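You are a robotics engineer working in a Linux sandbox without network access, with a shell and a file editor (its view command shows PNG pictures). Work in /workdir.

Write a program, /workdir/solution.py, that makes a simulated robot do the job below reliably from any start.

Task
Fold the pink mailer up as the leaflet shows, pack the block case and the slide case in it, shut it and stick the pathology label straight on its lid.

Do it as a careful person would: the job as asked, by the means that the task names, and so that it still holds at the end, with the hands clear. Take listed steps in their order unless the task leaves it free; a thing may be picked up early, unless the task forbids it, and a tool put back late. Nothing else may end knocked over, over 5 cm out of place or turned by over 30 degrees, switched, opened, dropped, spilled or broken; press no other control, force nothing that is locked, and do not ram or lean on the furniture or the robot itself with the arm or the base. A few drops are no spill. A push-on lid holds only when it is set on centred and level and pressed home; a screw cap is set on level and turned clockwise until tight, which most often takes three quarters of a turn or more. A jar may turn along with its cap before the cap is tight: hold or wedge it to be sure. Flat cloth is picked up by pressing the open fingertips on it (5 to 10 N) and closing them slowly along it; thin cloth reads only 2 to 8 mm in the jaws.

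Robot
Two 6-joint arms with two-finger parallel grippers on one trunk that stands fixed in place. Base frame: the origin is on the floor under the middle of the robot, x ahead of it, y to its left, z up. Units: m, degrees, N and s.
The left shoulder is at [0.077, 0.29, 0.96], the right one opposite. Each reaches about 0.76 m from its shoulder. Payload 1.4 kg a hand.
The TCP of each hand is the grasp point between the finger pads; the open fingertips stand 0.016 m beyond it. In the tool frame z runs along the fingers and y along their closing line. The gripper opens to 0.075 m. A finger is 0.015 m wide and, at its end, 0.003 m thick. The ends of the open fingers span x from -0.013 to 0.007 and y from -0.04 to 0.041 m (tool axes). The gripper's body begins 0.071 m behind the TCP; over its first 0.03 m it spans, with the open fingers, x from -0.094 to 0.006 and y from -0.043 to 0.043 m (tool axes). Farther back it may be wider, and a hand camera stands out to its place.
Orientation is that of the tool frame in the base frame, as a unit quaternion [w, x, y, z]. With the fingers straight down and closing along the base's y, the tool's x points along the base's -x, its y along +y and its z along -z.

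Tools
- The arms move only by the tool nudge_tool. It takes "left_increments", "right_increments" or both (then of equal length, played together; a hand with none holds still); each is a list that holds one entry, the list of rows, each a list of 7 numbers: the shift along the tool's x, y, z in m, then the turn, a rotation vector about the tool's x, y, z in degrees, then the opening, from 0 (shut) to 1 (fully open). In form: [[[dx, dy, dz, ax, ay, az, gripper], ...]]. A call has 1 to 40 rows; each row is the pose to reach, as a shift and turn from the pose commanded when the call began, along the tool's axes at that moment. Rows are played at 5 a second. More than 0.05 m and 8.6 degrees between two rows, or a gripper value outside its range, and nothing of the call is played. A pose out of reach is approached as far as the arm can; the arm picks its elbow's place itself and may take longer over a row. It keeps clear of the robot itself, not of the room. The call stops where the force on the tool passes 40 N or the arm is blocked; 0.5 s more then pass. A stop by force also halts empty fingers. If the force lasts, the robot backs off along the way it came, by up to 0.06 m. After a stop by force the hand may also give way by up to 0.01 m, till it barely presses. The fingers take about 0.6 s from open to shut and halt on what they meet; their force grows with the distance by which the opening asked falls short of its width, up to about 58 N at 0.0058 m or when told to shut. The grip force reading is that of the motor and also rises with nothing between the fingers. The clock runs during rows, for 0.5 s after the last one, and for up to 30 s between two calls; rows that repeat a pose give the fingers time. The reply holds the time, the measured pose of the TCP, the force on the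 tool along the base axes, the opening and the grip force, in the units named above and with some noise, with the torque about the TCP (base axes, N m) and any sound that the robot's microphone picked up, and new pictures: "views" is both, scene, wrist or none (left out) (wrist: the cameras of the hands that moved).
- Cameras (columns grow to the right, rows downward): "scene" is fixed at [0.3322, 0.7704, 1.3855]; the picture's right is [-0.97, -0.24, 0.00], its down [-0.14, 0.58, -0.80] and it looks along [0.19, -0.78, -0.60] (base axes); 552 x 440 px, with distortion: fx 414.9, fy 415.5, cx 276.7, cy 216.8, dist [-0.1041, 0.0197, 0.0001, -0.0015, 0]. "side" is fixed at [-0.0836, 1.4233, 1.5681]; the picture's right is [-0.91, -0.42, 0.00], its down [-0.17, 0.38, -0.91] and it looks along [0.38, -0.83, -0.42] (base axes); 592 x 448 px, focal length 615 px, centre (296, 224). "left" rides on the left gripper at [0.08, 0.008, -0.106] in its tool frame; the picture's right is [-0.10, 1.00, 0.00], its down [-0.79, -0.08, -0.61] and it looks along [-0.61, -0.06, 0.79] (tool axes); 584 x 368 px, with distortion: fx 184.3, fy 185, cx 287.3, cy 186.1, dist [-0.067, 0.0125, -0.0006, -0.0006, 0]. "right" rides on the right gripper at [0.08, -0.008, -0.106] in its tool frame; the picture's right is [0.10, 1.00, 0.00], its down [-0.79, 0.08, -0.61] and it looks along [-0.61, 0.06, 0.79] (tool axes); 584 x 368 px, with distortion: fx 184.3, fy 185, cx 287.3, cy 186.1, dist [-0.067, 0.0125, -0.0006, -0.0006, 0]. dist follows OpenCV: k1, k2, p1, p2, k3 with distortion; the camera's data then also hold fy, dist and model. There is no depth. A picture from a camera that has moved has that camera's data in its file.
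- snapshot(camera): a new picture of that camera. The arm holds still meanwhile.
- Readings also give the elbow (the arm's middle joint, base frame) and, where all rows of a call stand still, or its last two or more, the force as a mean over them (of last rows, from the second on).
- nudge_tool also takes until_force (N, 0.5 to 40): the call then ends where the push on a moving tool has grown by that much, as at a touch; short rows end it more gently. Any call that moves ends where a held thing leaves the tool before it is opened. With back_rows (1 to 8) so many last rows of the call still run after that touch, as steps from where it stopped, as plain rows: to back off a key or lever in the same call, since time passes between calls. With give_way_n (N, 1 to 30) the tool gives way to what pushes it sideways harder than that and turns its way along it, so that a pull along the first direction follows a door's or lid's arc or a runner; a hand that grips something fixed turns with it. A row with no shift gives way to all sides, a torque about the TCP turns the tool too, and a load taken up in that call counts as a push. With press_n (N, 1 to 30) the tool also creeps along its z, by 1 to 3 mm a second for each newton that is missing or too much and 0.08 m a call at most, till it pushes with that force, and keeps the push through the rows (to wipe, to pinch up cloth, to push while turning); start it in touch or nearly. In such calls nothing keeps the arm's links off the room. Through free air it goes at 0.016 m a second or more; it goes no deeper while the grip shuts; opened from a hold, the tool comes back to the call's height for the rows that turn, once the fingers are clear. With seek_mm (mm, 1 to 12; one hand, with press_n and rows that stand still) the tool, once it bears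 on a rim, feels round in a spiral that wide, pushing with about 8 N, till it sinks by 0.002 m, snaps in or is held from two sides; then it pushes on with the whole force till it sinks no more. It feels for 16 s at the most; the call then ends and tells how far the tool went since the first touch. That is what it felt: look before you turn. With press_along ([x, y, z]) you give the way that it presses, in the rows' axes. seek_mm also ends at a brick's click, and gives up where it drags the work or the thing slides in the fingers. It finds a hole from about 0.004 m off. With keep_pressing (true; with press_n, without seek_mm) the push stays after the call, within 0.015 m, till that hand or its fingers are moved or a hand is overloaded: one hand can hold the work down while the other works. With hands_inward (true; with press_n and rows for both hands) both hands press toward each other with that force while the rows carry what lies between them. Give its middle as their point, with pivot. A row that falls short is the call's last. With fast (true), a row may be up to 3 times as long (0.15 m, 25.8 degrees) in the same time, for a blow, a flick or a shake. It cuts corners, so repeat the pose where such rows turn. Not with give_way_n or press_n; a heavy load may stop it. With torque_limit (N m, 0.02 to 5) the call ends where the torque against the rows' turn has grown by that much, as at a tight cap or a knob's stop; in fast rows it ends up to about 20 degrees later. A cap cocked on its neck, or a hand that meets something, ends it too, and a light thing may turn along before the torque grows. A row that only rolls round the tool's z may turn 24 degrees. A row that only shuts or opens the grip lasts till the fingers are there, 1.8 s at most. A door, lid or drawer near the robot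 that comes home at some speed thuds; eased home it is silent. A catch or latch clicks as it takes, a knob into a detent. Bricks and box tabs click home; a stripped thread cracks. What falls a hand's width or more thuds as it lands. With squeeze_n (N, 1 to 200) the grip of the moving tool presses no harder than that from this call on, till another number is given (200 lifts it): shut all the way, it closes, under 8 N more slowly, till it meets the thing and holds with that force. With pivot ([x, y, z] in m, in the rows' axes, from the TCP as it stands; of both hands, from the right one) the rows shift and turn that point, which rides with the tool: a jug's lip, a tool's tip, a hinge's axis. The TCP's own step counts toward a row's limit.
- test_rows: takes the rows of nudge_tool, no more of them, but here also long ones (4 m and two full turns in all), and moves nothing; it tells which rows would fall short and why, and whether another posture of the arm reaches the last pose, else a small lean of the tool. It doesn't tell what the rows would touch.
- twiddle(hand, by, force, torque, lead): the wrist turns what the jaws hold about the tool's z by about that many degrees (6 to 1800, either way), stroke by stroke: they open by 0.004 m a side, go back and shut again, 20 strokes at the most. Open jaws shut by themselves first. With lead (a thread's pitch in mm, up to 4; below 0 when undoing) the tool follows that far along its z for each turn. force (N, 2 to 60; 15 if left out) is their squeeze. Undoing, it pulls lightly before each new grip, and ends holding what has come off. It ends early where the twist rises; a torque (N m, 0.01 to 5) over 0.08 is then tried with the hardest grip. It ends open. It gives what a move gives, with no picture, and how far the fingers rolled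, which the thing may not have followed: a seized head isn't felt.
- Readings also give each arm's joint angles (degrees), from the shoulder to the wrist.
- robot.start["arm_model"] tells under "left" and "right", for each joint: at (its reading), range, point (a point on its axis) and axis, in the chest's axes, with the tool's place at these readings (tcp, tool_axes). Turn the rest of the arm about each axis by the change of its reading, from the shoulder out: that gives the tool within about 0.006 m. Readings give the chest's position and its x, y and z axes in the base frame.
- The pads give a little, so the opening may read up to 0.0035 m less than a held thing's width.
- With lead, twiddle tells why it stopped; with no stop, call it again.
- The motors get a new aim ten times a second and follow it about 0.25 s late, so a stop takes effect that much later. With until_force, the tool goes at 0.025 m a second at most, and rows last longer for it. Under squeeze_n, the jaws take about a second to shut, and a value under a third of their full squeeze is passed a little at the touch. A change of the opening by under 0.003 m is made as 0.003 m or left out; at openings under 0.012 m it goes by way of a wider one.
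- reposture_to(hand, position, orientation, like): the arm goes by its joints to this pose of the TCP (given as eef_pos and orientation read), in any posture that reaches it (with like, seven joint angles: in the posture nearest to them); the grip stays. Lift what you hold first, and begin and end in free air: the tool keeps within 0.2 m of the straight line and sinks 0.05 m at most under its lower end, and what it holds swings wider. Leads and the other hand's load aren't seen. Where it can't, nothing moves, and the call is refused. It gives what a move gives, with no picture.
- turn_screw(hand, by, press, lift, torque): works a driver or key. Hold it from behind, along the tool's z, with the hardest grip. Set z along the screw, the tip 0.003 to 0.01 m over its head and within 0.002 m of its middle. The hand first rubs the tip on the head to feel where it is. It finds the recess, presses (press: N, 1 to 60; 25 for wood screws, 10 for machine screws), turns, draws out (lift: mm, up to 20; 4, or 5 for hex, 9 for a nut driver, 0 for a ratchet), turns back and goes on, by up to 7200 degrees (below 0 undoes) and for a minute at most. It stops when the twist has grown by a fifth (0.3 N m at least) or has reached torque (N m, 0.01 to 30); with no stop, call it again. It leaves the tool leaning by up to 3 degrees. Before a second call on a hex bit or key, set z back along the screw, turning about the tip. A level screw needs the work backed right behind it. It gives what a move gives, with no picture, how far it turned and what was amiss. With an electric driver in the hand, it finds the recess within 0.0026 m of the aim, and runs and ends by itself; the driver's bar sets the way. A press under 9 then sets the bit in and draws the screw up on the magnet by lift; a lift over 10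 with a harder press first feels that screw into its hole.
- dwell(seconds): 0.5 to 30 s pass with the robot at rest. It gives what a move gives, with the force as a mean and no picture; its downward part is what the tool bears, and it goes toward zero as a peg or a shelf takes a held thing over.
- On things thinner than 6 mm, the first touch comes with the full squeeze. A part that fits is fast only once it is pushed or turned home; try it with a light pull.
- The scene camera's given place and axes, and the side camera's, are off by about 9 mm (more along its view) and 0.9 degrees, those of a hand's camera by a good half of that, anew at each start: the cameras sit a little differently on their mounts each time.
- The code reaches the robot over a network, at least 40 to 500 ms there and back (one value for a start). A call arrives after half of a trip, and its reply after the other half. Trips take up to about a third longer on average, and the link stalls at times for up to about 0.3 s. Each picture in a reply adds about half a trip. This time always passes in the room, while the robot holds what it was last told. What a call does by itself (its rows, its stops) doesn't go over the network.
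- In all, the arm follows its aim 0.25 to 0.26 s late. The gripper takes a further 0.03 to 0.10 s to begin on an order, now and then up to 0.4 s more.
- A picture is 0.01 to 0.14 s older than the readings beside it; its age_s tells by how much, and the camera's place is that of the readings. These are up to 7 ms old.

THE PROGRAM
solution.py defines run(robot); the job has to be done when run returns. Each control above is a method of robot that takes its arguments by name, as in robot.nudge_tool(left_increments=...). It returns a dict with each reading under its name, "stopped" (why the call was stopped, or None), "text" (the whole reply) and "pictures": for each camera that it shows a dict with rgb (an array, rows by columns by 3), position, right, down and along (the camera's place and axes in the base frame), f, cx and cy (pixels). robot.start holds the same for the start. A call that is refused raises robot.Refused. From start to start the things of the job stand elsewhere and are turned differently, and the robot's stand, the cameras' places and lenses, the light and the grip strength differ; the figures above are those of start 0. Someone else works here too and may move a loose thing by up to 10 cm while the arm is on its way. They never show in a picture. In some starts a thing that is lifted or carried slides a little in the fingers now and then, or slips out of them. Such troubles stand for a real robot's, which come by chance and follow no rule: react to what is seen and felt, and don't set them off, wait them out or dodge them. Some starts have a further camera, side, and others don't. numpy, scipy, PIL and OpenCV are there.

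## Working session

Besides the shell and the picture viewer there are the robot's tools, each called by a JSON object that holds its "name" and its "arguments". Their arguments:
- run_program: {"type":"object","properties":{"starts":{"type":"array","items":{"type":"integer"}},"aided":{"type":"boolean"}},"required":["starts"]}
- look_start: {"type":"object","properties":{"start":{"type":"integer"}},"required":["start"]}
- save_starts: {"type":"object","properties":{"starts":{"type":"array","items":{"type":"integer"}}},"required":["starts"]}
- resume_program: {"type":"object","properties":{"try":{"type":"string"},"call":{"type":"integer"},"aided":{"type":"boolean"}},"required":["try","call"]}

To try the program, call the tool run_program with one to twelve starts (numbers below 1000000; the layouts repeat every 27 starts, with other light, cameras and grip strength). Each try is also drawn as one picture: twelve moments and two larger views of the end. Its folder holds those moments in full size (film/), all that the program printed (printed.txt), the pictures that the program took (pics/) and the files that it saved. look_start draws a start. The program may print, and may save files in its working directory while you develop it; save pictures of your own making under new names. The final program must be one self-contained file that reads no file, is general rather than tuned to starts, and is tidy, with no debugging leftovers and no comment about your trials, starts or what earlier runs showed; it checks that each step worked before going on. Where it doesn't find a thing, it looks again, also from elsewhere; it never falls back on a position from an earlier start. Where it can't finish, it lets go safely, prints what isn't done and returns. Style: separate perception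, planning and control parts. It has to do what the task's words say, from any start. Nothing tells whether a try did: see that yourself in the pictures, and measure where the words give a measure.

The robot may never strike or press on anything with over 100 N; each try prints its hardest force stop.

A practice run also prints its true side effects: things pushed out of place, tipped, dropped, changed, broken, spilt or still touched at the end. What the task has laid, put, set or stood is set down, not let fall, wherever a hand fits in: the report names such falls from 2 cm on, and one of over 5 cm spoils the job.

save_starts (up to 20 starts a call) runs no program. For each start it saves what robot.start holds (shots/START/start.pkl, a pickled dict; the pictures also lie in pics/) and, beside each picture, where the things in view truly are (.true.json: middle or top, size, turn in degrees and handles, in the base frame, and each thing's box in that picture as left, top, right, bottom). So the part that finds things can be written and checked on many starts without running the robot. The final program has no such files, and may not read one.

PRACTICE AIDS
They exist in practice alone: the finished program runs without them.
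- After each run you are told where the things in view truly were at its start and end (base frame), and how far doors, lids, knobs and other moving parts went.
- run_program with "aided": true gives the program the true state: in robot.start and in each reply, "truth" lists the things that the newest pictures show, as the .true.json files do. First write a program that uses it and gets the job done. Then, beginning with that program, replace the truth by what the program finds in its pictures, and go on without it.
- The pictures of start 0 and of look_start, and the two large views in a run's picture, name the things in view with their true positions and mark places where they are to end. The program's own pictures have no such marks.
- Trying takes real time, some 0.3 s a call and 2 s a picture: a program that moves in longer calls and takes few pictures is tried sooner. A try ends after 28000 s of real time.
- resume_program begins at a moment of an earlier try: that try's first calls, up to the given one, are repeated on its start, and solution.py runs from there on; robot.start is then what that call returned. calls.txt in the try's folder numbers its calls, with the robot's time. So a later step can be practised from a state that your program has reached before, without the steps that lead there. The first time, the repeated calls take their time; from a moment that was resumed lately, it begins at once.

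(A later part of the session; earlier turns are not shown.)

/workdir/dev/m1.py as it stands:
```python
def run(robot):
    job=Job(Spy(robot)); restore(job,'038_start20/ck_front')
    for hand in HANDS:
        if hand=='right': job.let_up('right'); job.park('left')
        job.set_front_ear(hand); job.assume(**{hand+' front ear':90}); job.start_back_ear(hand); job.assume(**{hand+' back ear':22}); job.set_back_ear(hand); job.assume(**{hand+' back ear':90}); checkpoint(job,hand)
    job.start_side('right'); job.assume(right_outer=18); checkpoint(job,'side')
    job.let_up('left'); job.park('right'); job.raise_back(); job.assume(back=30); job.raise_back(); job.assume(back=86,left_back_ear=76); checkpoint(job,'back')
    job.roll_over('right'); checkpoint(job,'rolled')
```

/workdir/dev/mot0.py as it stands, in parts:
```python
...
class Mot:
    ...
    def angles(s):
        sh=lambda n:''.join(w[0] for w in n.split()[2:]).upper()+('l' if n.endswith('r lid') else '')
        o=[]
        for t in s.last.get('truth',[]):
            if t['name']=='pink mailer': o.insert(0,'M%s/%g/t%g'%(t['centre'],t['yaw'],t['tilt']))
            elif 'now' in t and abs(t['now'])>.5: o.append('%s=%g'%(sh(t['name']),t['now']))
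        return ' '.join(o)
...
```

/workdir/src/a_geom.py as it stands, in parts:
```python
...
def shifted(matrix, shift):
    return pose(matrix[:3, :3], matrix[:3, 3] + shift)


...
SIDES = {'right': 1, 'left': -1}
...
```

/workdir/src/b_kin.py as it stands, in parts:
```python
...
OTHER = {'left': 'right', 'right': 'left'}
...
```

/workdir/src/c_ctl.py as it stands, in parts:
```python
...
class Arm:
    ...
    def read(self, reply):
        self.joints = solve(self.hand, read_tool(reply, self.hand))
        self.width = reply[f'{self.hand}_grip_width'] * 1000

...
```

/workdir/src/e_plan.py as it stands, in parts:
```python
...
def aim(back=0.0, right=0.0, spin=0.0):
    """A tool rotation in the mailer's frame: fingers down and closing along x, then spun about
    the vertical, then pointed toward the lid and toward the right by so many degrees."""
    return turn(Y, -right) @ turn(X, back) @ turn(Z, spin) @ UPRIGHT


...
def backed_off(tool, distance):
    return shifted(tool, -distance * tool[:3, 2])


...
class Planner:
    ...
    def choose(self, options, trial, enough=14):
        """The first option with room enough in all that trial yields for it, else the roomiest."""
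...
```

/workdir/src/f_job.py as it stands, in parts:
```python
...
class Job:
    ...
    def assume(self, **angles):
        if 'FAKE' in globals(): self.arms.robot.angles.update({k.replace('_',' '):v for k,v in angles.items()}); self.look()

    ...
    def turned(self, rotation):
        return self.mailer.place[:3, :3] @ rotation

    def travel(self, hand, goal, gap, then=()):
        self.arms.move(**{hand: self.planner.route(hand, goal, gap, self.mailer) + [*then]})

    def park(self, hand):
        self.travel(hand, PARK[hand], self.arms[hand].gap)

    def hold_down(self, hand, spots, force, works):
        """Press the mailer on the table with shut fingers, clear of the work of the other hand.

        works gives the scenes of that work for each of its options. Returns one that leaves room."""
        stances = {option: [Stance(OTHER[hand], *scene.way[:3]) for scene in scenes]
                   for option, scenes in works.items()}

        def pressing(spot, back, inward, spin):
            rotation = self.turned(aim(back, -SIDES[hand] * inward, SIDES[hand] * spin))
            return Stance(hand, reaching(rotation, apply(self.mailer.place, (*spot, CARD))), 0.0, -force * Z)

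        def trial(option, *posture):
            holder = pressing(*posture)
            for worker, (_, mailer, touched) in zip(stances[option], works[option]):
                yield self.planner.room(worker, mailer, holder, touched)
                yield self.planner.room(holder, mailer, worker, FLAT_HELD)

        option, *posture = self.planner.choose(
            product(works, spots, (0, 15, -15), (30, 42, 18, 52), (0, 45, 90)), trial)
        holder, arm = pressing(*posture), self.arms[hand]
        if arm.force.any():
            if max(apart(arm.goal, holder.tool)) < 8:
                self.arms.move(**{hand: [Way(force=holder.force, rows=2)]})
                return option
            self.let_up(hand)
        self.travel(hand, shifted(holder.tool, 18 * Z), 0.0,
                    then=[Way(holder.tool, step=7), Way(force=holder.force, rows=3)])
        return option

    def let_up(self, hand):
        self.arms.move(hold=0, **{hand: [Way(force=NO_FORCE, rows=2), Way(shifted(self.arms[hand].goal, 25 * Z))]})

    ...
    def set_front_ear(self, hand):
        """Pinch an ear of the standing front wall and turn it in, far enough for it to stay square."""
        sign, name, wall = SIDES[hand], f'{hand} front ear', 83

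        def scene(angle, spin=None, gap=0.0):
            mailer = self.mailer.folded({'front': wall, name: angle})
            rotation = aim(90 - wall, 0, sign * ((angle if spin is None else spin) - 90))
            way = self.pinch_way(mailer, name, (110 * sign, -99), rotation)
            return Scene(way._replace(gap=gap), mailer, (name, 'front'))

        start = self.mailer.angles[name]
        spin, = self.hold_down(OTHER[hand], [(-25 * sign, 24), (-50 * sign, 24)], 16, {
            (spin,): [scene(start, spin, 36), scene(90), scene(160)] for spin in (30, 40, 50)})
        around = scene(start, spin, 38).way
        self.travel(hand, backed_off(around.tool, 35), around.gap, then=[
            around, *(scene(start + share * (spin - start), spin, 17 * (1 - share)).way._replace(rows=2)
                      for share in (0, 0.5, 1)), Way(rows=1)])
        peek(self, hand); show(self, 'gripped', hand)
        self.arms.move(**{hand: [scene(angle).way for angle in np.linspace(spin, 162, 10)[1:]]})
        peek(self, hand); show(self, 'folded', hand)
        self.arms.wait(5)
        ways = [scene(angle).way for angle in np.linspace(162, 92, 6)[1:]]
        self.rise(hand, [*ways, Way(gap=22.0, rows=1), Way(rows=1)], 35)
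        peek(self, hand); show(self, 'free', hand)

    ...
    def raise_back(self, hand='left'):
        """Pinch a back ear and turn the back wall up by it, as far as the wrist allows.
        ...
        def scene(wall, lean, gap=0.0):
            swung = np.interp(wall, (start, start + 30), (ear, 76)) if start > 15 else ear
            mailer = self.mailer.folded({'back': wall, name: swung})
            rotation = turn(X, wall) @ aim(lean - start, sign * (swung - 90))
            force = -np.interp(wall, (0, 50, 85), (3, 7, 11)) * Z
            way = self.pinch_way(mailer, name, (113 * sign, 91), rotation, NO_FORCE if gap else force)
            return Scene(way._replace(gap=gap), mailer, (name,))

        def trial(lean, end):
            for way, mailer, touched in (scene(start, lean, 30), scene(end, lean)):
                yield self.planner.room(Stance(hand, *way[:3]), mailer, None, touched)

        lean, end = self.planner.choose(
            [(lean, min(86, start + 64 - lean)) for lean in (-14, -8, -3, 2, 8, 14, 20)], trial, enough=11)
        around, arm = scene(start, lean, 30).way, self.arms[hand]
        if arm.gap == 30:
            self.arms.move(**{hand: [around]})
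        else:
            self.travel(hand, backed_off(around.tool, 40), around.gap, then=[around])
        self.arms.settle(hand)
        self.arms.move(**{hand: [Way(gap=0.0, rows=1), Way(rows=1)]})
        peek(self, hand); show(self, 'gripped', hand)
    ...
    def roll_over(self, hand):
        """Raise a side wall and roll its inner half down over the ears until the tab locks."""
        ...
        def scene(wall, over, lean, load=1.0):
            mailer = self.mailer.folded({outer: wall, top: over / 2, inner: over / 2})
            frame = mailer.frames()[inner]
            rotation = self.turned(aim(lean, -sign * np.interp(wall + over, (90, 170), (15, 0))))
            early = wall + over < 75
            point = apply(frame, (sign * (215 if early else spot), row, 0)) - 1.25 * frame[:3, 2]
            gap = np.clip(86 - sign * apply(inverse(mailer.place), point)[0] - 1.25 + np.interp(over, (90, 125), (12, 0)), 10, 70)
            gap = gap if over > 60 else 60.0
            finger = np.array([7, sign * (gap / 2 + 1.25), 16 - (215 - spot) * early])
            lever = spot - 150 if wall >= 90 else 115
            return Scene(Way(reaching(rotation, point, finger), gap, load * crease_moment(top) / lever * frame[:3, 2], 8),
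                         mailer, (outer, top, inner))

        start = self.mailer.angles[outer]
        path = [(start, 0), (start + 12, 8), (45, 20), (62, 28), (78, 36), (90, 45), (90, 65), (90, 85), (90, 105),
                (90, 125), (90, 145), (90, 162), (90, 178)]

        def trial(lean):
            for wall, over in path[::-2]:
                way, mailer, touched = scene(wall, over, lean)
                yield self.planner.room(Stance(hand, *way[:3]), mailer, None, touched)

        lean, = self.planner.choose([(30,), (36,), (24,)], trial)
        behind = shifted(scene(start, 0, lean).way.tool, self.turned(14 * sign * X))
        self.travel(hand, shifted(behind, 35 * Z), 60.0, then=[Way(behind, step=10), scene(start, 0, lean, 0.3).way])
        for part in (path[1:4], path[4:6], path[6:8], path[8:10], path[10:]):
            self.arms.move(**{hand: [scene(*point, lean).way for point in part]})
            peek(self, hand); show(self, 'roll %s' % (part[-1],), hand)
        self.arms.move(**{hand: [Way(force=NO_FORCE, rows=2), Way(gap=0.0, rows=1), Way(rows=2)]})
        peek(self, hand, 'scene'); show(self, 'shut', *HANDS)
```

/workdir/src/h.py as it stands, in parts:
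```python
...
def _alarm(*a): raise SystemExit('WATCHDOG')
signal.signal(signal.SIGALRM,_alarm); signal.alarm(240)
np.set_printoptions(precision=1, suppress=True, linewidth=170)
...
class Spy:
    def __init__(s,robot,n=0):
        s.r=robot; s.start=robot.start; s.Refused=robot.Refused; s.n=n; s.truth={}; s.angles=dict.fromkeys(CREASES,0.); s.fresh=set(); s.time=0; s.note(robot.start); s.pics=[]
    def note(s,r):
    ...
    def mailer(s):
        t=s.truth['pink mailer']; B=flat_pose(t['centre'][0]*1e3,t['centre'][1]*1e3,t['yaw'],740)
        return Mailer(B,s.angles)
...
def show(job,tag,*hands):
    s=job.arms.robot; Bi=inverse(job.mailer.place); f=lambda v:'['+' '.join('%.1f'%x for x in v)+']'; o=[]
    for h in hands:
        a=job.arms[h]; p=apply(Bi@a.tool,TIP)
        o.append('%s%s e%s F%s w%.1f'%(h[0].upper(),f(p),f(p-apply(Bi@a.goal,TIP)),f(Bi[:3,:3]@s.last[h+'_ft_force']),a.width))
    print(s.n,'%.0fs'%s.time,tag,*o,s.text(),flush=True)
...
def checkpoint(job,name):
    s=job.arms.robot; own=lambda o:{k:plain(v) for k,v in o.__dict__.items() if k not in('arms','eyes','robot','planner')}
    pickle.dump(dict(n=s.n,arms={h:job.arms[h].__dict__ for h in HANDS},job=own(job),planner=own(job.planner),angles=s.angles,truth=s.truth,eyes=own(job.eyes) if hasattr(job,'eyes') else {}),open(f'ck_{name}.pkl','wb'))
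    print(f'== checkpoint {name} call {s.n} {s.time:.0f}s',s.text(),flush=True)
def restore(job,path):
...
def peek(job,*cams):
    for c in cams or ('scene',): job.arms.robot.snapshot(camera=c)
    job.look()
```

{"name": "resume_program", "arguments": {"try": "038_start20", "call": 35, "aided": true}}

```text
start 20: the program crashed; ended at 294 s after 82 calls; force stops 0; side effects: post box left back ear is still touched; picture: runs/039_start20/film.png
truly, at the start (base frame, m): pink mailer middle [0.389, 0.033, 0.741], turned -87.0 degrees; block case middle [0.563, -0.236, 0.758], turned -87.0 degrees; pink mailer inside top [0.393, 0.034, 0.743], turned -87.0 degrees; slide case middle [0.491, -0.24, 0.757], turned -87.0 degrees; pathology label middle [0.664, -0.231, 0.823], turned -87.0 degrees; pink mailer front wall middle [0.306, 0.029, 0.741], turned to 0.0 degrees (shut 90.0, open 0.0); pink mailer left front ear middle [0.303, 0.132, 0.741], turned to -0.0 degrees (shut 90.0, open 0.0); pink mailer right front ear middle [0.312, -0.073, 0.741], turned to -0.0 degrees (shut 90.0, open 0.0); pink mailer left outer wall middle [0.384, 0.148, 0.741], turned to -0.0 degrees (shut 90.0, open 0.0); pink mailer right outer wall middle [0.395, -0.081, 0.741], turned to -0.0 degrees (shut 90.0, open 0.0); pink mailer right inner wall middle [0.398, -0.15, 0.741], turned to -0.0 degrees (shut 90.0, open 0.0); pink mailer left wall top middle [0.382, 0.183, 0.741], turned to -0.0 degrees (shut 90.0, open 0.0); pink mailer right wall top middle [0.396, -0.116, 0.741], turned to -0.0 degrees (shut 90.0, open 0.0); pink mailer back wall middle [0.472, 0.037, 0.741], turned to -0.0 degrees (shut 90.0, open 0.0); pink mailer left inner wall middle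 [0.38, 0.217, 0.741], turned to -0.0 degrees (shut 90.0, open 0.0); pink mailer left back ear middle [0.466, 0.14, 0.741], turned to 0.0 degrees (shut 90.0, open 0.0)
truly, at the end (base frame, m): pink mailer middle [0.372, 0.083, 0.742], turned -106.0 degrees; block case middle [0.563, -0.236, 0.758], turned -87.0 degrees; pink mailer inside top [0.376, 0.082, 0.743], turned -106.0 degrees; slide case middle [0.491, -0.24, 0.757], turned -87.0 degrees; pathology label middle [0.664, -0.231, 0.823], turned -87.0 degrees; pink mailer left back ear middle [0.439, 0.148, 0.779], turned to 86.5 degrees (shut 90.0, open 0.0); pink mailer left front ear middle [0.363, 0.168, 0.774], turned to 93.4 degrees (shut 90.0, open 0.0); pink mailer left outer wall middle [0.405, 0.194, 0.742], turned to 0.5 degrees (shut 90.0, open 0.0); pink mailer left wall top middle [0.415, 0.227, 0.742], turned to 0.5 degrees (shut 90.0, open 0.0); pink mailer back wall middle [0.436, 0.065, 0.77], turned to 62.3 degrees (shut 90.0, open 0.0); pink mailer left lid wing middle [0.499, 0.145, 0.841], turned to 0.4 degrees (shut 90.0, open 0.0); pink mailer front wall middle [0.319, 0.099, 0.772], turned to 82.2 degrees (shut 90.0, open 0.0); pink mailer left inner wall middle [0.424, 0.26, 0.743], turned to -0.0 degrees (shut 90.0, open 0.0); pink mailer lid middle [0.472, 0.054, 0.842], turned to 0.0 degrees (shut 90.0, open 0.0); pink mailer right back ear middle [0.394, -0.005, 0.779], turned to 94.3 degrees (shut 90.0, open 0.0); pink mailer right front ear middle [0.318, 0.018, 0.774], turned to 94.6 degrees (shut 90.0, open 0.0)
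truly, parts that move: pink mailer front wall turns from 90 (shut) to 0 (open) degrees: 0 at the start, 0 to 144 on the way, 82.2 at the end; pink mailer left front ear turns from 90 (shut) to 0 (open) degrees: -0 at the start, -29.5 to 160 on the way, 93.4 at the end; pink mailer right front ear turns from 90 (shut) to 0 (open) degrees: -0 at the start, -20.9 to 160.4 on the way, 94.6 at the end; pink mailer left outer wall turns from 90 (shut) to 0 (open) degrees: -0 at the start, -0 to 0.5 on the way, 0.5 at the end; pink mailer right outer wall turns from 90 (shut) to 0 (open) degrees: -0 at the start, -0 to 28.6 on the way, 10.1 at the end; pink mailer right inner wall turns from 90 (shut) to 0 (open) degrees: -0 at the start, -0 to 12.7 on the way, 1.1 at the end; pink mailer left wall top turns from 90 (shut) to 0 (open) degrees: -0 at the start, -0 to 0.6 on the way, 0.5 at the end; pink mailer right wall top turns from 90 (shut) to 0 (open) degrees: -0 at the start, -0 to 19.5 on the way, 6.5 at the end
 folded L[-29.2 21.5 -2.3] e[-4.2 -2.5 -5.3] F[0.0 1.6 23.9] w0.0 R[47.0 84.5 12.3] e[0.8 -0.8 -0.7] F[1.6 -2.4 1.3] w0.0 M(407 65 1|-92 t0) F=82 RFE=95 RBE=162 LFE=93 LBE=94
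90 238s released R[101.9 72.0 66.2] e[0.7 0.9 -1.2] F[-1.0 2.2 -0.6] w0.0 M(407 65 1|-92 t0) F=82 RFE=95 RBE=94 LFE=93 LBE=94
== checkpoint right call 90 238s M(407 65 1|-92 t0) F=82 RFE=95 RBE=94 LFE=93 LBE=94
   choose 14 [None, (-25, 24), 0, 18, 0] (1, array([150., 133.,  20.,  62.,  14.,  28.,  50.]))
   catch right outer table -2.5 edge -2.7 r -7.4 a 44.3
96 255s free R[197.1 -21.4 73.4] e[-3.3 3.6 -1.5] F[0.2 0.4 0.0] w42.5 M(407 65 1|-92 t0) F=82 RFE=95 RBE=94 RO=10 RT=6 LFE=93 LBE=94
== checkpoint side call 96 255s M(407 65 1|-92 t0) F=82 RFE=95 RBE=94 RO=10 RT=6 LFE=93 LBE=94
   choose 11 [8, 56.0] (1, array([ 94.,  52.,  20.,  11.,  15.,  38., 358.]))
104 268s gripped L[-77.3 89.9 26.8] e[0.8 -0.6 -0.5] F[0.8 2.9 0.3] w2.0 M(407 65 2|-92 t0) F=82 RFE=95? RBE=94 RO=10? RT=6? LFE=93 LBE=95
106 272s raised L[-76.7 54.6 42.7] e[-2.6 -9.9 -5.5] F[1.0 -4.8 14.8] w2.0 M(391 73 2|-95 t0) F=82 B=51 RFE=95 RBE=94 RO=10? RT=6? LFE=93 LBE=98
109 280s let go L[-77.8 76.3 37.7] e[0.6 0.4 -3.5] F[-0.9 -0.9 0.4] w30.0 M(390 74 22|-96 t24) F=82 B=24 RFE=95 RBE=94 RO=10? RT=6? LFE=93 LBE=94
   choose 13 [-8, 86] (1, array([ 67.,  18.,  20.,  25.,  13.,  17., 414.]))
115 288s gripped L[-78.4 70.5 41.8] e[0.1 -0.5 0.9] F[-0.2 -1.2 0.9] w2.0 M(392 72 22|-95 t24) F=82 B=24 RFE=95 RBE=94 RO=10? RT=6? LFE=93 LBE=95
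117 293s raised L[-83.0 24.4 36.2] e[2.3 -7.8 -1.6] F[-0.3 -6.9 19.3] w2.0 M(372 83 2|-106 t0) F=82 B=62 RFE=95 RBE=94 RO=10? RT=6? LFE=93 LBE=86
== checkpoint back call 117 293s M(372 83 2|-106 t0) F=82 B=62 RFE=95 RBE=94 RO=10? RT=6? LFE=93 LBE=86
   choose -5 [30] (6, array([56., -5., 20., 42., 40., 83., 50.]))
Traceback (most recent call last):
  File "solution.py", line 1038, in run
    job.roll_over('right'); checkpoint(job,'rolled')
    ~~~~~~~~~~~~~^^^^^^^^^
  File "solution.py", line 961, in roll_over
    lean, = self.planner.choose([(30,), (36,), (24,)], trial)
            ~~~~~~~~~~~~~~~~~~~^^^^^^^^^^^^^^^^^^^^^^^^^^^^^^
  File "solution.py", line 630, in choose
    raise Failure('there is no room for the hands')
<run_path>.Failure: there is no room for the hands
```

```bash
cd /workdir
python3 - <<'EOF'
s=open('src/f_job.py').read()
s=s.replace("sign, name, wall = SIDES[hand], f'{hand} front ear', 83","sign, name, wall = SIDES[hand], f'{hand} front ear', 86")
s=s.replace("product(works, spots, (0, 15, -15), (30, 42, 18, 52), (0, 45, 90)), trial)","product(works, spots, backs, (30, 42, 18, 52), (0, 45, 90)), trial)")
s=s.replace("def hold_down(self, hand, spots, force, works):","def hold_down(self, hand, spots, force, works, backs=(0, 15, -15)):")
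s=s.replace('''        lean, end = self.planner.choose(
''','''        if not self.arms[OTHER[hand]].force.any():
            self.hold_down(OTHER[hand], [(-40 * sign, 5), (-30 * sign, 10)], 24, {None: [scene(86, start - 30)]}, (15, 25))
        lean, end = self.planner.choose(
''')
s=s.replace("rotation = self.turned(aim(lean, -sign * np.interp(wall + over, (90, 170), (15, 0))))","rotation = self.turned(aim(lean * np.interp(wall, (30, 80), (0.3, 1)), -sign * np.interp(wall + over, (90, 170), (15, 0))))")
s=s.replace("start = self.mailer.angles[outer]\n        path = [(start, 0), (start + 12, 8), (45, 20)","start, bent = self.mailer.angles[outer], self.mailer.angles[top] + self.mailer.angles[inner]\n        path = [(start, bent), (start + 12, bent + 8), (45, 22)")
s=s.replace("scene(start, 0, lean)","scene(start, bent, lean)").replace("scene(start, 0, lean, 0.3)","scene(start, bent, lean, 0.3)")
open('src/f_job.py','w').write(s)
open('dev/m1.py','w').write('''def run(robot):
    job=Job(Spy(robot)); restore(job,'039_start20/ck_side')
    job.let_up('left'); job.park('left'); job.raise_back(); job.assume(back=30); job.raise_back(); job.assume(back=86,left_back_ear=76); checkpoint(job,'back')
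    job.let_up('right'); peek(job,'right'); show(job,'alone','left'); job.roll_over('right'); checkpoint(job,'rolled')
''')
EOF
./mk dev/m1.py && timeout 200 python3 dev/fake.py 20 2>&1 | cut -c1-200 | tail -22
```

```text
   choose 0 [None, (30, 10), 25, 30, 45] (1, array([181.,  25.,  20.,  29.,   0.,   6.,  13.]))
   choose 10 [-3, 67.0] (1, array([87., 40., 20., 10., 11., 26., 10.]))
Traceback (most recent call last):
  File "/workdir/dev/fake.py", line 36, in <module>
    G['FAKE']=f; G['run'](f)
                 ~~~~~~~~^^^
  File "solution.py", line 1035, in run
    job.let_up('left'); job.park('left'); job.raise_back(); job.assume(back=30); job.raise_back(); job.assume(back=86,left_back_ear=76); checkpoint(job,'back')
                                          ~~~~~~~~~~~~~~^^
  File "solution.py", line 922, in raise_back
    self.travel(hand, backed_off(around.tool, 40), around.gap, then=[around])
    ~~~~~~~~~~~^^^^^^^^^^^^^^^^^^^^^^^^^^^^^^^^^^^^^^^^^^^^^^^^^^^^^^^^^^^^^^
  File "solution.py", line 696, in travel
    self.arms.move(**{hand: self.planner.route(hand, goal, gap, self.mailer) + [*then]})
                            ~~~~~~~~~~~~~~~~~~^^^^^^^^^^^^^^^^^^^^^^^^^^^^^^
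  File "solution.py", line 642, in route
    raise Failure(f'a place is out of the {hand} arm\'s reach')
sol.Failure: a place is out of the left arm's reach
```

```bash
cd /workdir && python3 - <<'EOF'
s=open('src/f_job.py').read()
s=s.replace("[(-40 * sign, 5), (-30 * sign, 10)], 24, {None: [scene(86, start - 30)]}, (15, 25))","[(-102 * sign, 10)], 24, {None: [scene(86, start - 30)]}, (15, 25))")
s=s.replace("self.travel(hand, backed_off(around.tool, 40), around.gap, then=[around])","self.travel(hand, shifted(around.tool, self.turned((0, -30, 35))), around.gap, then=[around])")
open('src/f_job.py','w').write(s)
EOF
./mk dev/m1.py && timeout 200 python3 dev/fake.py 20 2>&1 | cut -c1-200 | tail -22
```

```text
   choose 9 [None, (102, 10), 15, 30, 90] (0, array([90., 23., 20., 22., 11.,  9., 50.]))
   choose 11 [8, 56.0] (1, array([94., 52., 20., 11., 15., 38., 50.]))
102 16s gripped L[-78.1 90.5 27.3] e[-0.0 0.0 0.0] F[-1.1 -0.3 0.4] w2.0 M(407 65 1|-92 t0) F=82 RFE=95 RBE=94? RO=10 RT=6 LFE=93 LBE=94
104 19s raised L[-78.1 51.9 48.2] e[0.0 0.0 0.0] F[-1.1 -0.3 0.4] w2.0 M(407 65 1|-92 t0) F=82 RFE=95 RBE=94? RO=10 RT=6 LFE=93 LBE=94
107 25s let go L[-78.1 76.1 41.2] e[0.0 -0.0 0.0] F[-1.1 -0.3 0.4] w30.0 M(407 65 1|-92 t0) F=82 RFE=95 RBE=94? RO=10 RT=6 LFE=93 LBE=94
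   choose 14 [-3, 86] (1, array([80., 26., 20., 28., 14., 18., 50.]))
110 29s gripped L[-77.9 67.4 42.8] e[0.0 0.0 -0.0] F[-1.1 -0.3 0.4] w2.0 M(407 65 1|-92 t0) F=82 B=30 RFE=95 RBE=94? RO=10 RT=6 LFE=93 LBE=94
112 33s raised L[-86.8 26.9 37.7] e[0.0 -0.0 0.0] F[-1.1 -0.3 0.4] w2.0 M(407 65 1|-92 t0) F=82 B=30 RFE=95 RBE=94? RO=10 RT=6 LFE=93 LBE=94
== checkpoint back call 112 33s M(407 65 1|-92 t0) F=82 B=86 RFE=95 RBE=94? RO=10 RT=6 LFE=93 LBE=76
114 35s alone L[-86.8 26.9 37.7] e[0.0 -0.0 0.0] F[-1.1 -0.3 0.4] w2.0 M(407 65 1|-92 t0) F=82 B=86 RFE=95 RBE=94? RO=10 RT=6 LFE=93 LBE=76
   choose 5 [30] (0, array([193.,  54.,  20.,  70.,  17.,   5.,  50.]))
117 46s roll (62, 28) R[148.0 -2.9 102.6] e[0.0 -0.0 0.0] F[0.4 0.4 0.0] w60.0 M(407 65 1|-92 t0) F=82 B=86 RFE=95 RBE=94? RO=10 RT=6 LFE=93 LBE=76
119 49s roll (90, 45) R[82.3 -3.2 103.6] e[0.0 -0.0 -0.0] F[0.4 0.4 0.0] w60.0 M(407 65 1|-92 t0) F=82 B=86 RFE=95 RBE=94? RO=10 RT=6 LFE=93 LBE=76
121 51s roll (90, 85) R[66.7 -3.2 78.9] e[0.0 -0.0 -0.0] F[0.4 0.4 0.0] w62.5 M(407 65 1|-92 t0) F=82 B=86 RFE=95 RBE=94? RO=10 RT=6 LFE=93 LBE=76
123 53s roll (90, 125) R[63.1 -3.2 46.9] e[-0.0 0.0 0.0] F[0.4 0.4 0.0] w45.8 M(407 65 1|-92 t0) F=82 B=86 RFE=95 RBE=94? RO=10 RT=6 LFE=93 LBE=76
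125 55s roll (90, 178) R[79.7 -3.2 22.6] e[-0.0 0.0 0.0] F[0.4 0.4 0.0] w12.6 M(407 65 1|-92 t0) F=82 B=86 RFE=95 RBE=94? RO=10 RT=6 LFE=93 LBE=76
128 57s shut L[-86.8 26.9 37.7] e[0.0 -0.0 0.0] F[-1.1 -0.3 0.4] w2.0 R[79.7 -3.2 22.6] e[-0.0 0.0 0.0] F[0.4 0.4 0.0] w2.0 M(407 65 1|-92 t0) F=82 B=86 RFE=95 RBE=94? RO=10 RT=6 LFE=93 LBE=76
== checkpoint rolled call 128 57s M(407 65 1|-92 t0) F=82 B=86 RFE=95 RBE=94? RO=10 RT=6 LFE=93 LBE=76
```

{"name": "resume_program", "arguments": {"try": "039_start20", "call": 96, "aided": true}}

```text
start 20: the program crashed; ended at 256 s after 0 calls; force stops 0; side effects: post box is still touched; picture: runs/040_start20/film.png
truly, at the start (base frame, m): pink mailer middle [0.389, 0.033, 0.741], turned -87.0 degrees; block case middle [0.563, -0.236, 0.758], turned -87.0 degrees; pink mailer inside top [0.393, 0.034, 0.743], turned -87.0 degrees; slide case middle [0.491, -0.24, 0.757], turned -87.0 degrees; pathology label middle [0.664, -0.231, 0.823], turned -87.0 degrees; pink mailer front wall middle [0.306, 0.029, 0.741], turned to 0.0 degrees (shut 90.0, open 0.0); pink mailer left front ear middle [0.303, 0.132, 0.741], turned to -0.0 degrees (shut 90.0, open 0.0); pink mailer right front ear middle [0.312, -0.073, 0.741], turned to -0.0 degrees (shut 90.0, open 0.0); pink mailer left outer wall middle [0.384, 0.148, 0.741], turned to -0.0 degrees (shut 90.0, open 0.0); pink mailer right outer wall middle [0.395, -0.081, 0.741], turned to -0.0 degrees (shut 90.0, open 0.0); pink mailer right inner wall middle [0.398, -0.15, 0.741], turned to -0.0 degrees (shut 90.0, open 0.0); pink mailer left wall top middle [0.382, 0.183, 0.741], turned to -0.0 degrees (shut 90.0, open 0.0); pink mailer right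 wall top middle [0.396, -0.116, 0.741], turned to -0.0 degrees (shut 90.0, open 0.0); pink mailer back wall middle [0.472, 0.037, 0.741], turned to -0.0 degrees (shut 90.0, open 0.0); pink mailer left inner wall middle [0.38, 0.217, 0.741], turned to -0.0 degrees (shut 90.0, open 0.0); pink mailer left back ear middle [0.466, 0.14, 0.741], turned to 0.0 degrees (shut 90.0, open 0.0)
truly, at the end (base frame, m): pink mailer middle [0.407, 0.065, 0.741], turned -92.0 degrees; block case middle [0.563, -0.236, 0.758], turned -87.0 degrees; pink mailer inside top [0.411, 0.065, 0.743], turned -92.0 degrees; slide case middle [0.491, -0.24, 0.757], turned -87.0 degrees; pathology label middle [0.664, -0.231, 0.823], turned -87.0 degrees; pink mailer back wall middle [0.49, 0.062, 0.741], turned to 0.0 degrees (shut 90.0, open 0.0); pink mailer left back ear middle [0.492, 0.14, 0.764], turned to 94.3 degrees (shut 90.0, open 0.0); pink mailer left front ear middle [0.377, 0.145, 0.774], turned to 93.4 degrees (shut 90.0, open 0.0); pink mailer right inner wall middle [0.401, -0.116, 0.764], turned to 1.1 degrees (shut 90.0, open 0.0); pink mailer left outer wall middle [0.411, 0.18, 0.742], turned to 0.5 degrees (shut 90.0, open 0.0); pink mailer front wall middle [0.352, 0.067, 0.772], turned to 82.3 degrees (shut 90.0, open 0.0); pink mailer right wall top middle [0.402, -0.084, 0.754], turned to 6.5 degrees (shut 90.0, open 0.0); pink mailer left wall top middle [0.413, 0.215, 0.742], turned to 0.5 degrees (shut 90.0, open 0.0); pink mailer right outer wall middle [0.403, -0.05, 0.747], turned to 10.1 degrees (shut 90.0, open 0.0); pink mailer right front ear middle [0.371, -0.012, 0.774], turned to 94.7 degrees (shut 90.0, open 0.0); pink mailer right back ear middle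 [0.486, -0.016, 0.764], turned to 94.4 degrees (shut 90.0, open 0.0)
truly, parts that move: pink mailer front wall turns from 90 (shut) to 0 (open) degrees: 0 at the start, 0 to 85.2 on the way, 82.3 at the end; pink mailer left front ear turns from 90 (shut) to 0 (open) degrees: -0 at the start, -5.3 to 160 on the way, 93.4 at the end; pink mailer right front ear turns from 90 (shut) to 0 (open) degrees: -0 at the start, -8.6 to 160.4 on the way, 94.7 at the end; pink mailer left outer wall turns from 90 (shut) to 0 (open) degrees: -0 at the start, -0 to 0.5 on the way, 0.5 at the end; pink mailer right outer wall turns from 90 (shut) to 0 (open) degrees: -0 at the start, -0 to 28.6 on the way, 10.1 at the end; pink mailer right inner wall turns from 90 (shut) to 0 (open) degrees: -0 at the start, -0 to 12.7 on the way, 1.1 at the end; pink mailer left wall top turns from 90 (shut) to 0 (open) degrees: -0 at the start, -0 to 0.6 on the way, 0.5 at the end; pink mailer right wall top turns from 90 (shut) to 0 (open) degrees: -0 at the start, -0 to 19.5 on the way, 6.5 at the end
WATCHDOG
```

```bash
cd /workdir && sed -i 's/signal.signal(signal.SIGALRM,_alarm); signal.alarm(240)/signal.signal(signal.SIGALRM,_alarm)/; s/        s.r=robot; s.start=robot.start;/        s.r=robot; s.start=robot.start; signal.alarm(240);/' src/h.py && ./mk dev/m1.py && timeout 200 python3 dev/fake.py 20 2>&1 | cut -c1-100 | tail -1
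```

```text
== checkpoint rolled call 128 57s M(407 65 1|-92 t0) F=82 B=86 RFE=95 RBE=94? RO=10 RT=6 LFE=93 LBE=
```

{"name": "resume_program", "arguments": {"try": "039_start20", "call": 96, "aided": true}}

```text
start 20: the program crashed; ended at 325 s after 35 calls; force stops 0; side effects: post box left back ear is still touched; post box right side is still touched; post box right inner is still touched; picture: runs/041_start20/film.png
truly, at the start (base frame, m): pink mailer middle [0.389, 0.033, 0.741], turned -87.0 degrees; block case middle [0.563, -0.236, 0.758], turned -87.0 degrees; pink mailer inside top [0.393, 0.034, 0.743], turned -87.0 degrees; slide case middle [0.491, -0.24, 0.757], turned -87.0 degrees; pathology label middle [0.664, -0.231, 0.823], turned -87.0 degrees; pink mailer front wall middle [0.306, 0.029, 0.741], turned to 0.0 degrees (shut 90.0, open 0.0); pink mailer left front ear middle [0.303, 0.132, 0.741], turned to -0.0 degrees (shut 90.0, open 0.0); pink mailer right front ear middle [0.312, -0.073, 0.741], turned to -0.0 degrees (shut 90.0, open 0.0); pink mailer left outer wall middle [0.384, 0.148, 0.741], turned to -0.0 degrees (shut 90.0, open 0.0); pink mailer right outer wall middle [0.395, -0.081, 0.741], turned to -0.0 degrees (shut 90.0, open 0.0); pink mailer right inner wall middle [0.398, -0.15, 0.741], turned to -0.0 degrees (shut 90.0, open 0.0); pink mailer left wall top middle [0.382, 0.183, 0.741], turned to -0.0 degrees (shut 90.0, open 0.0); pink mailer right wall top middle [0.396, -0.116, 0.741], turned to -0.0 degrees (shut 90.0, open 0.0); pink mailer back wall middle [0.472, 0.037, 0.741], turned to -0.0 degrees (shut 90.0, open 0.0); pink mailer left inner wall middle [0.38, 0.217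, 0.741], turned to -0.0 degrees (shut 90.0, open 0.0); pink mailer left back ear middle [0.466, 0.14, 0.741], turned to 0.0 degrees (shut 90.0, open 0.0)
truly, at the end (base frame, m): pink mailer middle [0.407, 0.066, 0.741], turned -92.0 degrees; block case middle [0.563, -0.236, 0.758], turned -87.0 degrees; slide case middle [0.491, -0.24, 0.757], turned -87.0 degrees; pathology label middle [0.664, -0.231, 0.823], turned -87.0 degrees; pink mailer right inner wall middle [0.405, -0.008, 0.776], turned to 102.4 degrees (shut 90.0, open 0.0); pink mailer right outer wall middle [0.404, -0.018, 0.773], turned to 89.5 degrees (shut 90.0, open 0.0); pink mailer right wall top middle [0.405, -0.014, 0.806], turned to 71.9 degrees (shut 90.0, open 0.0); pink mailer right front ear middle [0.372, -0.013, 0.774], turned to 89.4 degrees (shut 90.0, open 0.0); pink mailer left back ear middle [0.442, 0.15, 0.773], turned to 76.7 degrees (shut 90.0, open 0.0); pink mailer right back ear middle [0.436, -0.015, 0.773], turned to 89.4 degrees (shut 90.0, open 0.0); pink mailer left front ear middle [0.378, 0.145, 0.774], turned to 93.4 degrees (shut 90.0, open 0.0); pink mailer left outer wall middle [0.411, 0.181, 0.742], turned to 0.8 degrees (shut 90.0, open 0.0); pink mailer left wall top middle [0.412, 0.216, 0.742], turned to 0.5 degrees (shut 90.0, open 0.0); pink mailer left lid wing middle [0.469, 0.159, 0.854], turned to 0.4 degrees (shut 90.0, open 0.0); pink mailer front wall middle [0.352, 0.068, 0.772], turned to 83.8 degrees (shut 90.0, open 0.0); pink mailer right lid wing middle [0.463, -0.031, 0.854], turned to 0.4 degrees (shut 90.0, open 0.0)
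truly, parts that move: pink mailer front wall turns from 90 (shut) to 0 (open) degrees: 0 at the start, 0 to 83.8 on the way, 83.8 at the end; pink mailer left front ear turns from 90 (shut) to 0 (open) degrees: -0 at the start, -0 to 93.4 on the way, 93.4 at the end; pink mailer right front ear turns from 90 (shut) to 0 (open) degrees: -0 at the start, -0 to 105 on the way, 89.4 at the end; pink mailer left outer wall turns from 90 (shut) to 0 (open) degrees: -0 at the start, -0 to 0.8 on the way, 0.8 at the end; pink mailer right outer wall turns from 90 (shut) to 0 (open) degrees: -0 at the start, -0 to 90.6 on the way, 89.5 at the end; pink mailer right inner wall turns from 90 (shut) to 0 (open) degrees: -0 at the start, -0 to 102.4 on the way, 102.4 at the end; pink mailer left wall top turns from 90 (shut) to 0 (open) degrees: -0 at the start, -0 to 0.5 on the way, 0.5 at the end; pink mailer right wall top turns from 90 (shut) to 0 (open) degrees: -0 at the start, -0 to 77.5 on the way, 71.9 at the end
 w2.0 M(407 65 1|-92 t0) F=82? B=86 RFE=95 RBE=94 RT=6 LFE=93 LBE=76
== checkpoint back call 117 298s M(407 65 1|-92 t0) F=82? B=86 RFE=95 RBE=94 RT=6 LFE=93 LBE=76
119 300s alone L[-88.2 21.2 33.2] e[-1.5 -6.0 -4.9] F[-0.8 -0.3 10.2] w2.0 M(407 65 1|-92 t0) F=82? B=86? RFE=95 RBE=94 RO=5 RT=6 LFE=93 LBE=76
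   choose 5 [24] (0, array([182.,  64.,  20.,  83.,   5.,   5.,  50.]))
122 313s roll (62, 28) R[146.8 -1.7 103.5] e[-2.1 1.1 1.3] F[0.1 2.7 0.6] w60.2 M(407 66 1|-92 t0) F=82? B=86 RFE=95? RBE=94? RO=49 RT=41 RI=11 LFE=93 LBE=77
124 316s roll (90, 45) R[72.0 -2.4 103.0] e[-10.2 0.6 -0.1] F[2.3 -2.2 0.1] w60.2 M(407 66 1|-92 t0) F=82? B=86? RFE=95 RBE=94 RO=89 RT=39 RI=10 LFE=93 LBE=77
126 318s roll (90, 85) R[62.1 -3.0 73.9] e[-4.6 -0.0 -4.5] F[1.6 -0.3 1.6] w62.2 M(407 66 1|-92 t0) F=82? B=86? RFE=95 RBE=94 RO=85 RT=76 RI=12 LFE=93 LBE=77
128 321s roll (90, 125) R[68.5 -3.6 45.8] e[5.4 -0.6 -0.5] F[-0.1 -0.0 4.9] w45.5 M(407 66 1|-92 t0) F=84 B=86? RFE=95 RBE=94 RO=89 RT=78 RI=52 LFE=93 LBE=77
130 323s roll (90, 178) R[82.0 -3.5 29.4] e[2.3 -0.5 7.4] F[-3.3 -0.9 4.2] w12.5 M(407 66 1|-92 t0) F=84 B=86? RFE=89 RBE=89 RO=90 RT=72 RI=102 LFE=93 LBE=77
   >> 131 stopped in row 1 (right hand): the held thing left the tool; the commanded pose is now the measured one
Traceback (most recent call last):
  File "solution.py", line 1036, in run
    job.let_up('right'); peek(job,'right'); show(job,'alone','left'); job.roll_over('right'); checkpoint(job,'rolled')
                                                                      ~~~~~~~~~~~~~^^^^^^^^^
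  File "solution.py", line 969, in roll_over
    self.arms.move(**{hand: [Way(force=NO_FORCE, rows=2), Way(gap=0.0, rows=1), Way(rows=2)]})
    ~~~~~~~~~~~~~~^^^^^^^^^^^^^^^^^^^^^^^^^^^^^^^^^^^^^^^^^^^^^^^^^^^^^^^^^^^^^^^^^^^^^^^^^^^^
  File "solution.py", line 431, in move
    self.play({hand: rows[hand][first:first + 40] for hand in rows}, options or {})
    ~~~~~~~~~^^^^^^^^^^^^^^^^^^^^^^^^^^^^^^^^^^^^^^^^^^^^^^^^^^^^^^^^^^^^^^^^^^^^^^
  File "solution.py", line 445, in play
    raise Failure(f'a move was cut short: {reply["stopped"] or "out of reach"}')
<run_path>.Failure: a move was cut short: stopped in row 1 (right hand): the held thing left the tool; the commanded pose is now the measured one
```

```bash
cd /workdir && cut -c1-200 runs/041_start20/printed.txt | head -14; cat dev/film.py; ls runs/041_start20/pics runs/041_start20/film
```

```text
   choose 9 [None, (102, 10), 15, 30, 90] (0, array([90., 23., 20., 22., 11.,  9., 50.]))
   choose 11 [8, 56.0] (1, array([94., 52., 20., 11., 15., 38., 50.]))
105 274s gripped L[-77.2 89.3 26.9] e[0.9 -1.2 -0.3] F[-0.1 0.6 0.8] w2.0 M(407 65 2|-92 t0) F=82? RFE=95 RBE=94 RT=6 LFE=93 LBE=94
107 278s raised L[-78.2 48.8 41.5] e[-0.1 -3.1 -6.7] F[1.4 2.1 7.1] w2.0 M(407 65 1|-92 t0) F=82? B=55 RFE=95 RBE=94 RT=6 LFE=93 LBE=94
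110 286s let go L[-77.2 75.4 39.6] e[0.9 -0.7 -1.6] F[-0.1 -1.4 0.0] w30.0 M(407 65 2|-92 t0) F=82? B=26 RFE=95 RBE=94 RT=6 LFE=93 LBE=94
   choose 9 [-3, 86] (1, array([70., 23., 20., 17.,  9., 11., 50.]))
115 293s gripped L[-79.7 71.5 42.0] e[-1.9 0.4 0.7] F[0.1 -1.9 3.1] w2.0 M(407 65 1|-92 t0) F=82? B=25 RFE=95 RBE=94 RT=6 LFE=93 LBE=95
117 298s raised L[-88.1 21.5 33.0] e[-1.4 -5.7 -5.1] F[-0.6 0.1 11.7] w2.0 M(407 65 1|-92 t0) F=82? B=86 RFE=95 RBE=94 RT=6 LFE=93 LBE=76
== checkpoint back call 117 298s M(407 65 1|-92 t0) F=82? B=86 RFE=95 RBE=94 RT=6 LFE=93 LBE=76
119 300s alone L[-88.2 21.2 33.2] e[-1.5 -6.0 -4.9] F[-0.8 -0.3 10.2] w2.0 M(407 65 1|-92 t0) F=82? B=86? RFE=95 RBE=94 RO=5 RT=6 LFE=93 LBE=76
   choose 5 [24] (0, array([182.,  64.,  20.,  83.,   5.,   5.,  50.]))
122 313s roll (62, 28) R[146.8 -1.7 103.5] e[-2.1 1.1 1.3] F[0.1 2.7 0.6] w60.2 M(407 66 1|-92 t0) F=82? B=86 RFE=95? RBE=94? RO=49 RT=41 RI=11 LFE=93 LBE=77
124 316s roll (90, 45) R[72.0 -2.4 103.0] e[-10.2 0.6 -0.1] F[2.3 -2.2 0.1] w60.2 M(407 66 1|-92 t0) F=82? B=86? RFE=95 RBE=94 RO=89 RT=39 RI=10 LFE=93 LBE=77
126 318s roll (90, 85) R[62.1 -3.0 73.9] e[-4.6 -0.0 -4.5] F[1.6 -0.3 1.6] w62.2 M(407 66 1|-92 t0) F=82? B=86? RFE=95 RBE=94 RO=85 RT=76 RI=12 LFE=93 LBE=77
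import sys,glob,cv2,numpy as np,os
# film.py [run] pattern... : montage of the run's pictures
run=sorted(glob.glob('runs/*'))[-1]; a=sys.argv[1:]
if a and os.path.isdir('runs/'+a[0]): run='runs/'+a.pop(0)
fs=[f for p in (a or ['pics/*']) for f in sorted(glob.glob(f'{run}/{p}.png' if '/' in p else f'{run}/pics/{p}.png')) if not os.path.basename(f).startswith('000_')]
fs=fs[-12:] if len(fs)>12 else fs; ims=[]
for f in fs:
    im=cv2.imread(f)
    if 'left' in f or 'right' in f: im=im[::-1,::-1].copy()
    im=(255*(im/255.)**.75).astype(np.uint8); s=min(584/im.shape[1],440/im.shape[0]); im=cv2.resize(im,None,fx=s,fy=s,interpolation=cv2.INTER_AREA)
    t=np.zeros((440,584,3),np.uint8); t[:im.shape[0],:im.shape[1]]=im; cv2.putText(t,os.path.basename(f)[:-4],(4,16),0,.55,(0,255,255),2); ims.append(t)
nc=3 if len(ims)>4 else 2
while len(ims)%nc: ims.append(ims[0]*0)
rows=[np.hstack(ims[i:i+nc]) for i in range(0,len(ims),nc)]; rows=[r[:np.nonzero(r.any((1,2)))[0].max()+1] for r in rows]
cv2.imwrite('v/a.png',np.vstack(rows)); print(run,len(fs))
runs/041_start20/film:
00_255s.png
01_255s.png
02_269s.png
03_269s.png
04_286s.png
05_286s.png
06_308s.png
07_308s.png
08_325s.png
09_325s.png
10_325s.png
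11_325s.png

runs/041_start20/pics:
129_right.json
129_right.png
139_left.json
139_left.png
141_left.json
141_left.png
145_left.json
145_left.png
150_left.json
150_left.png
152_left.json
152_left.png
154_right.json
154_right.png
158_right.json
158_right.png
160_right.json
160_right.png
162_right.json
162_right.png
164_right.json
164_right.png
166_right.json
166_right.png
```

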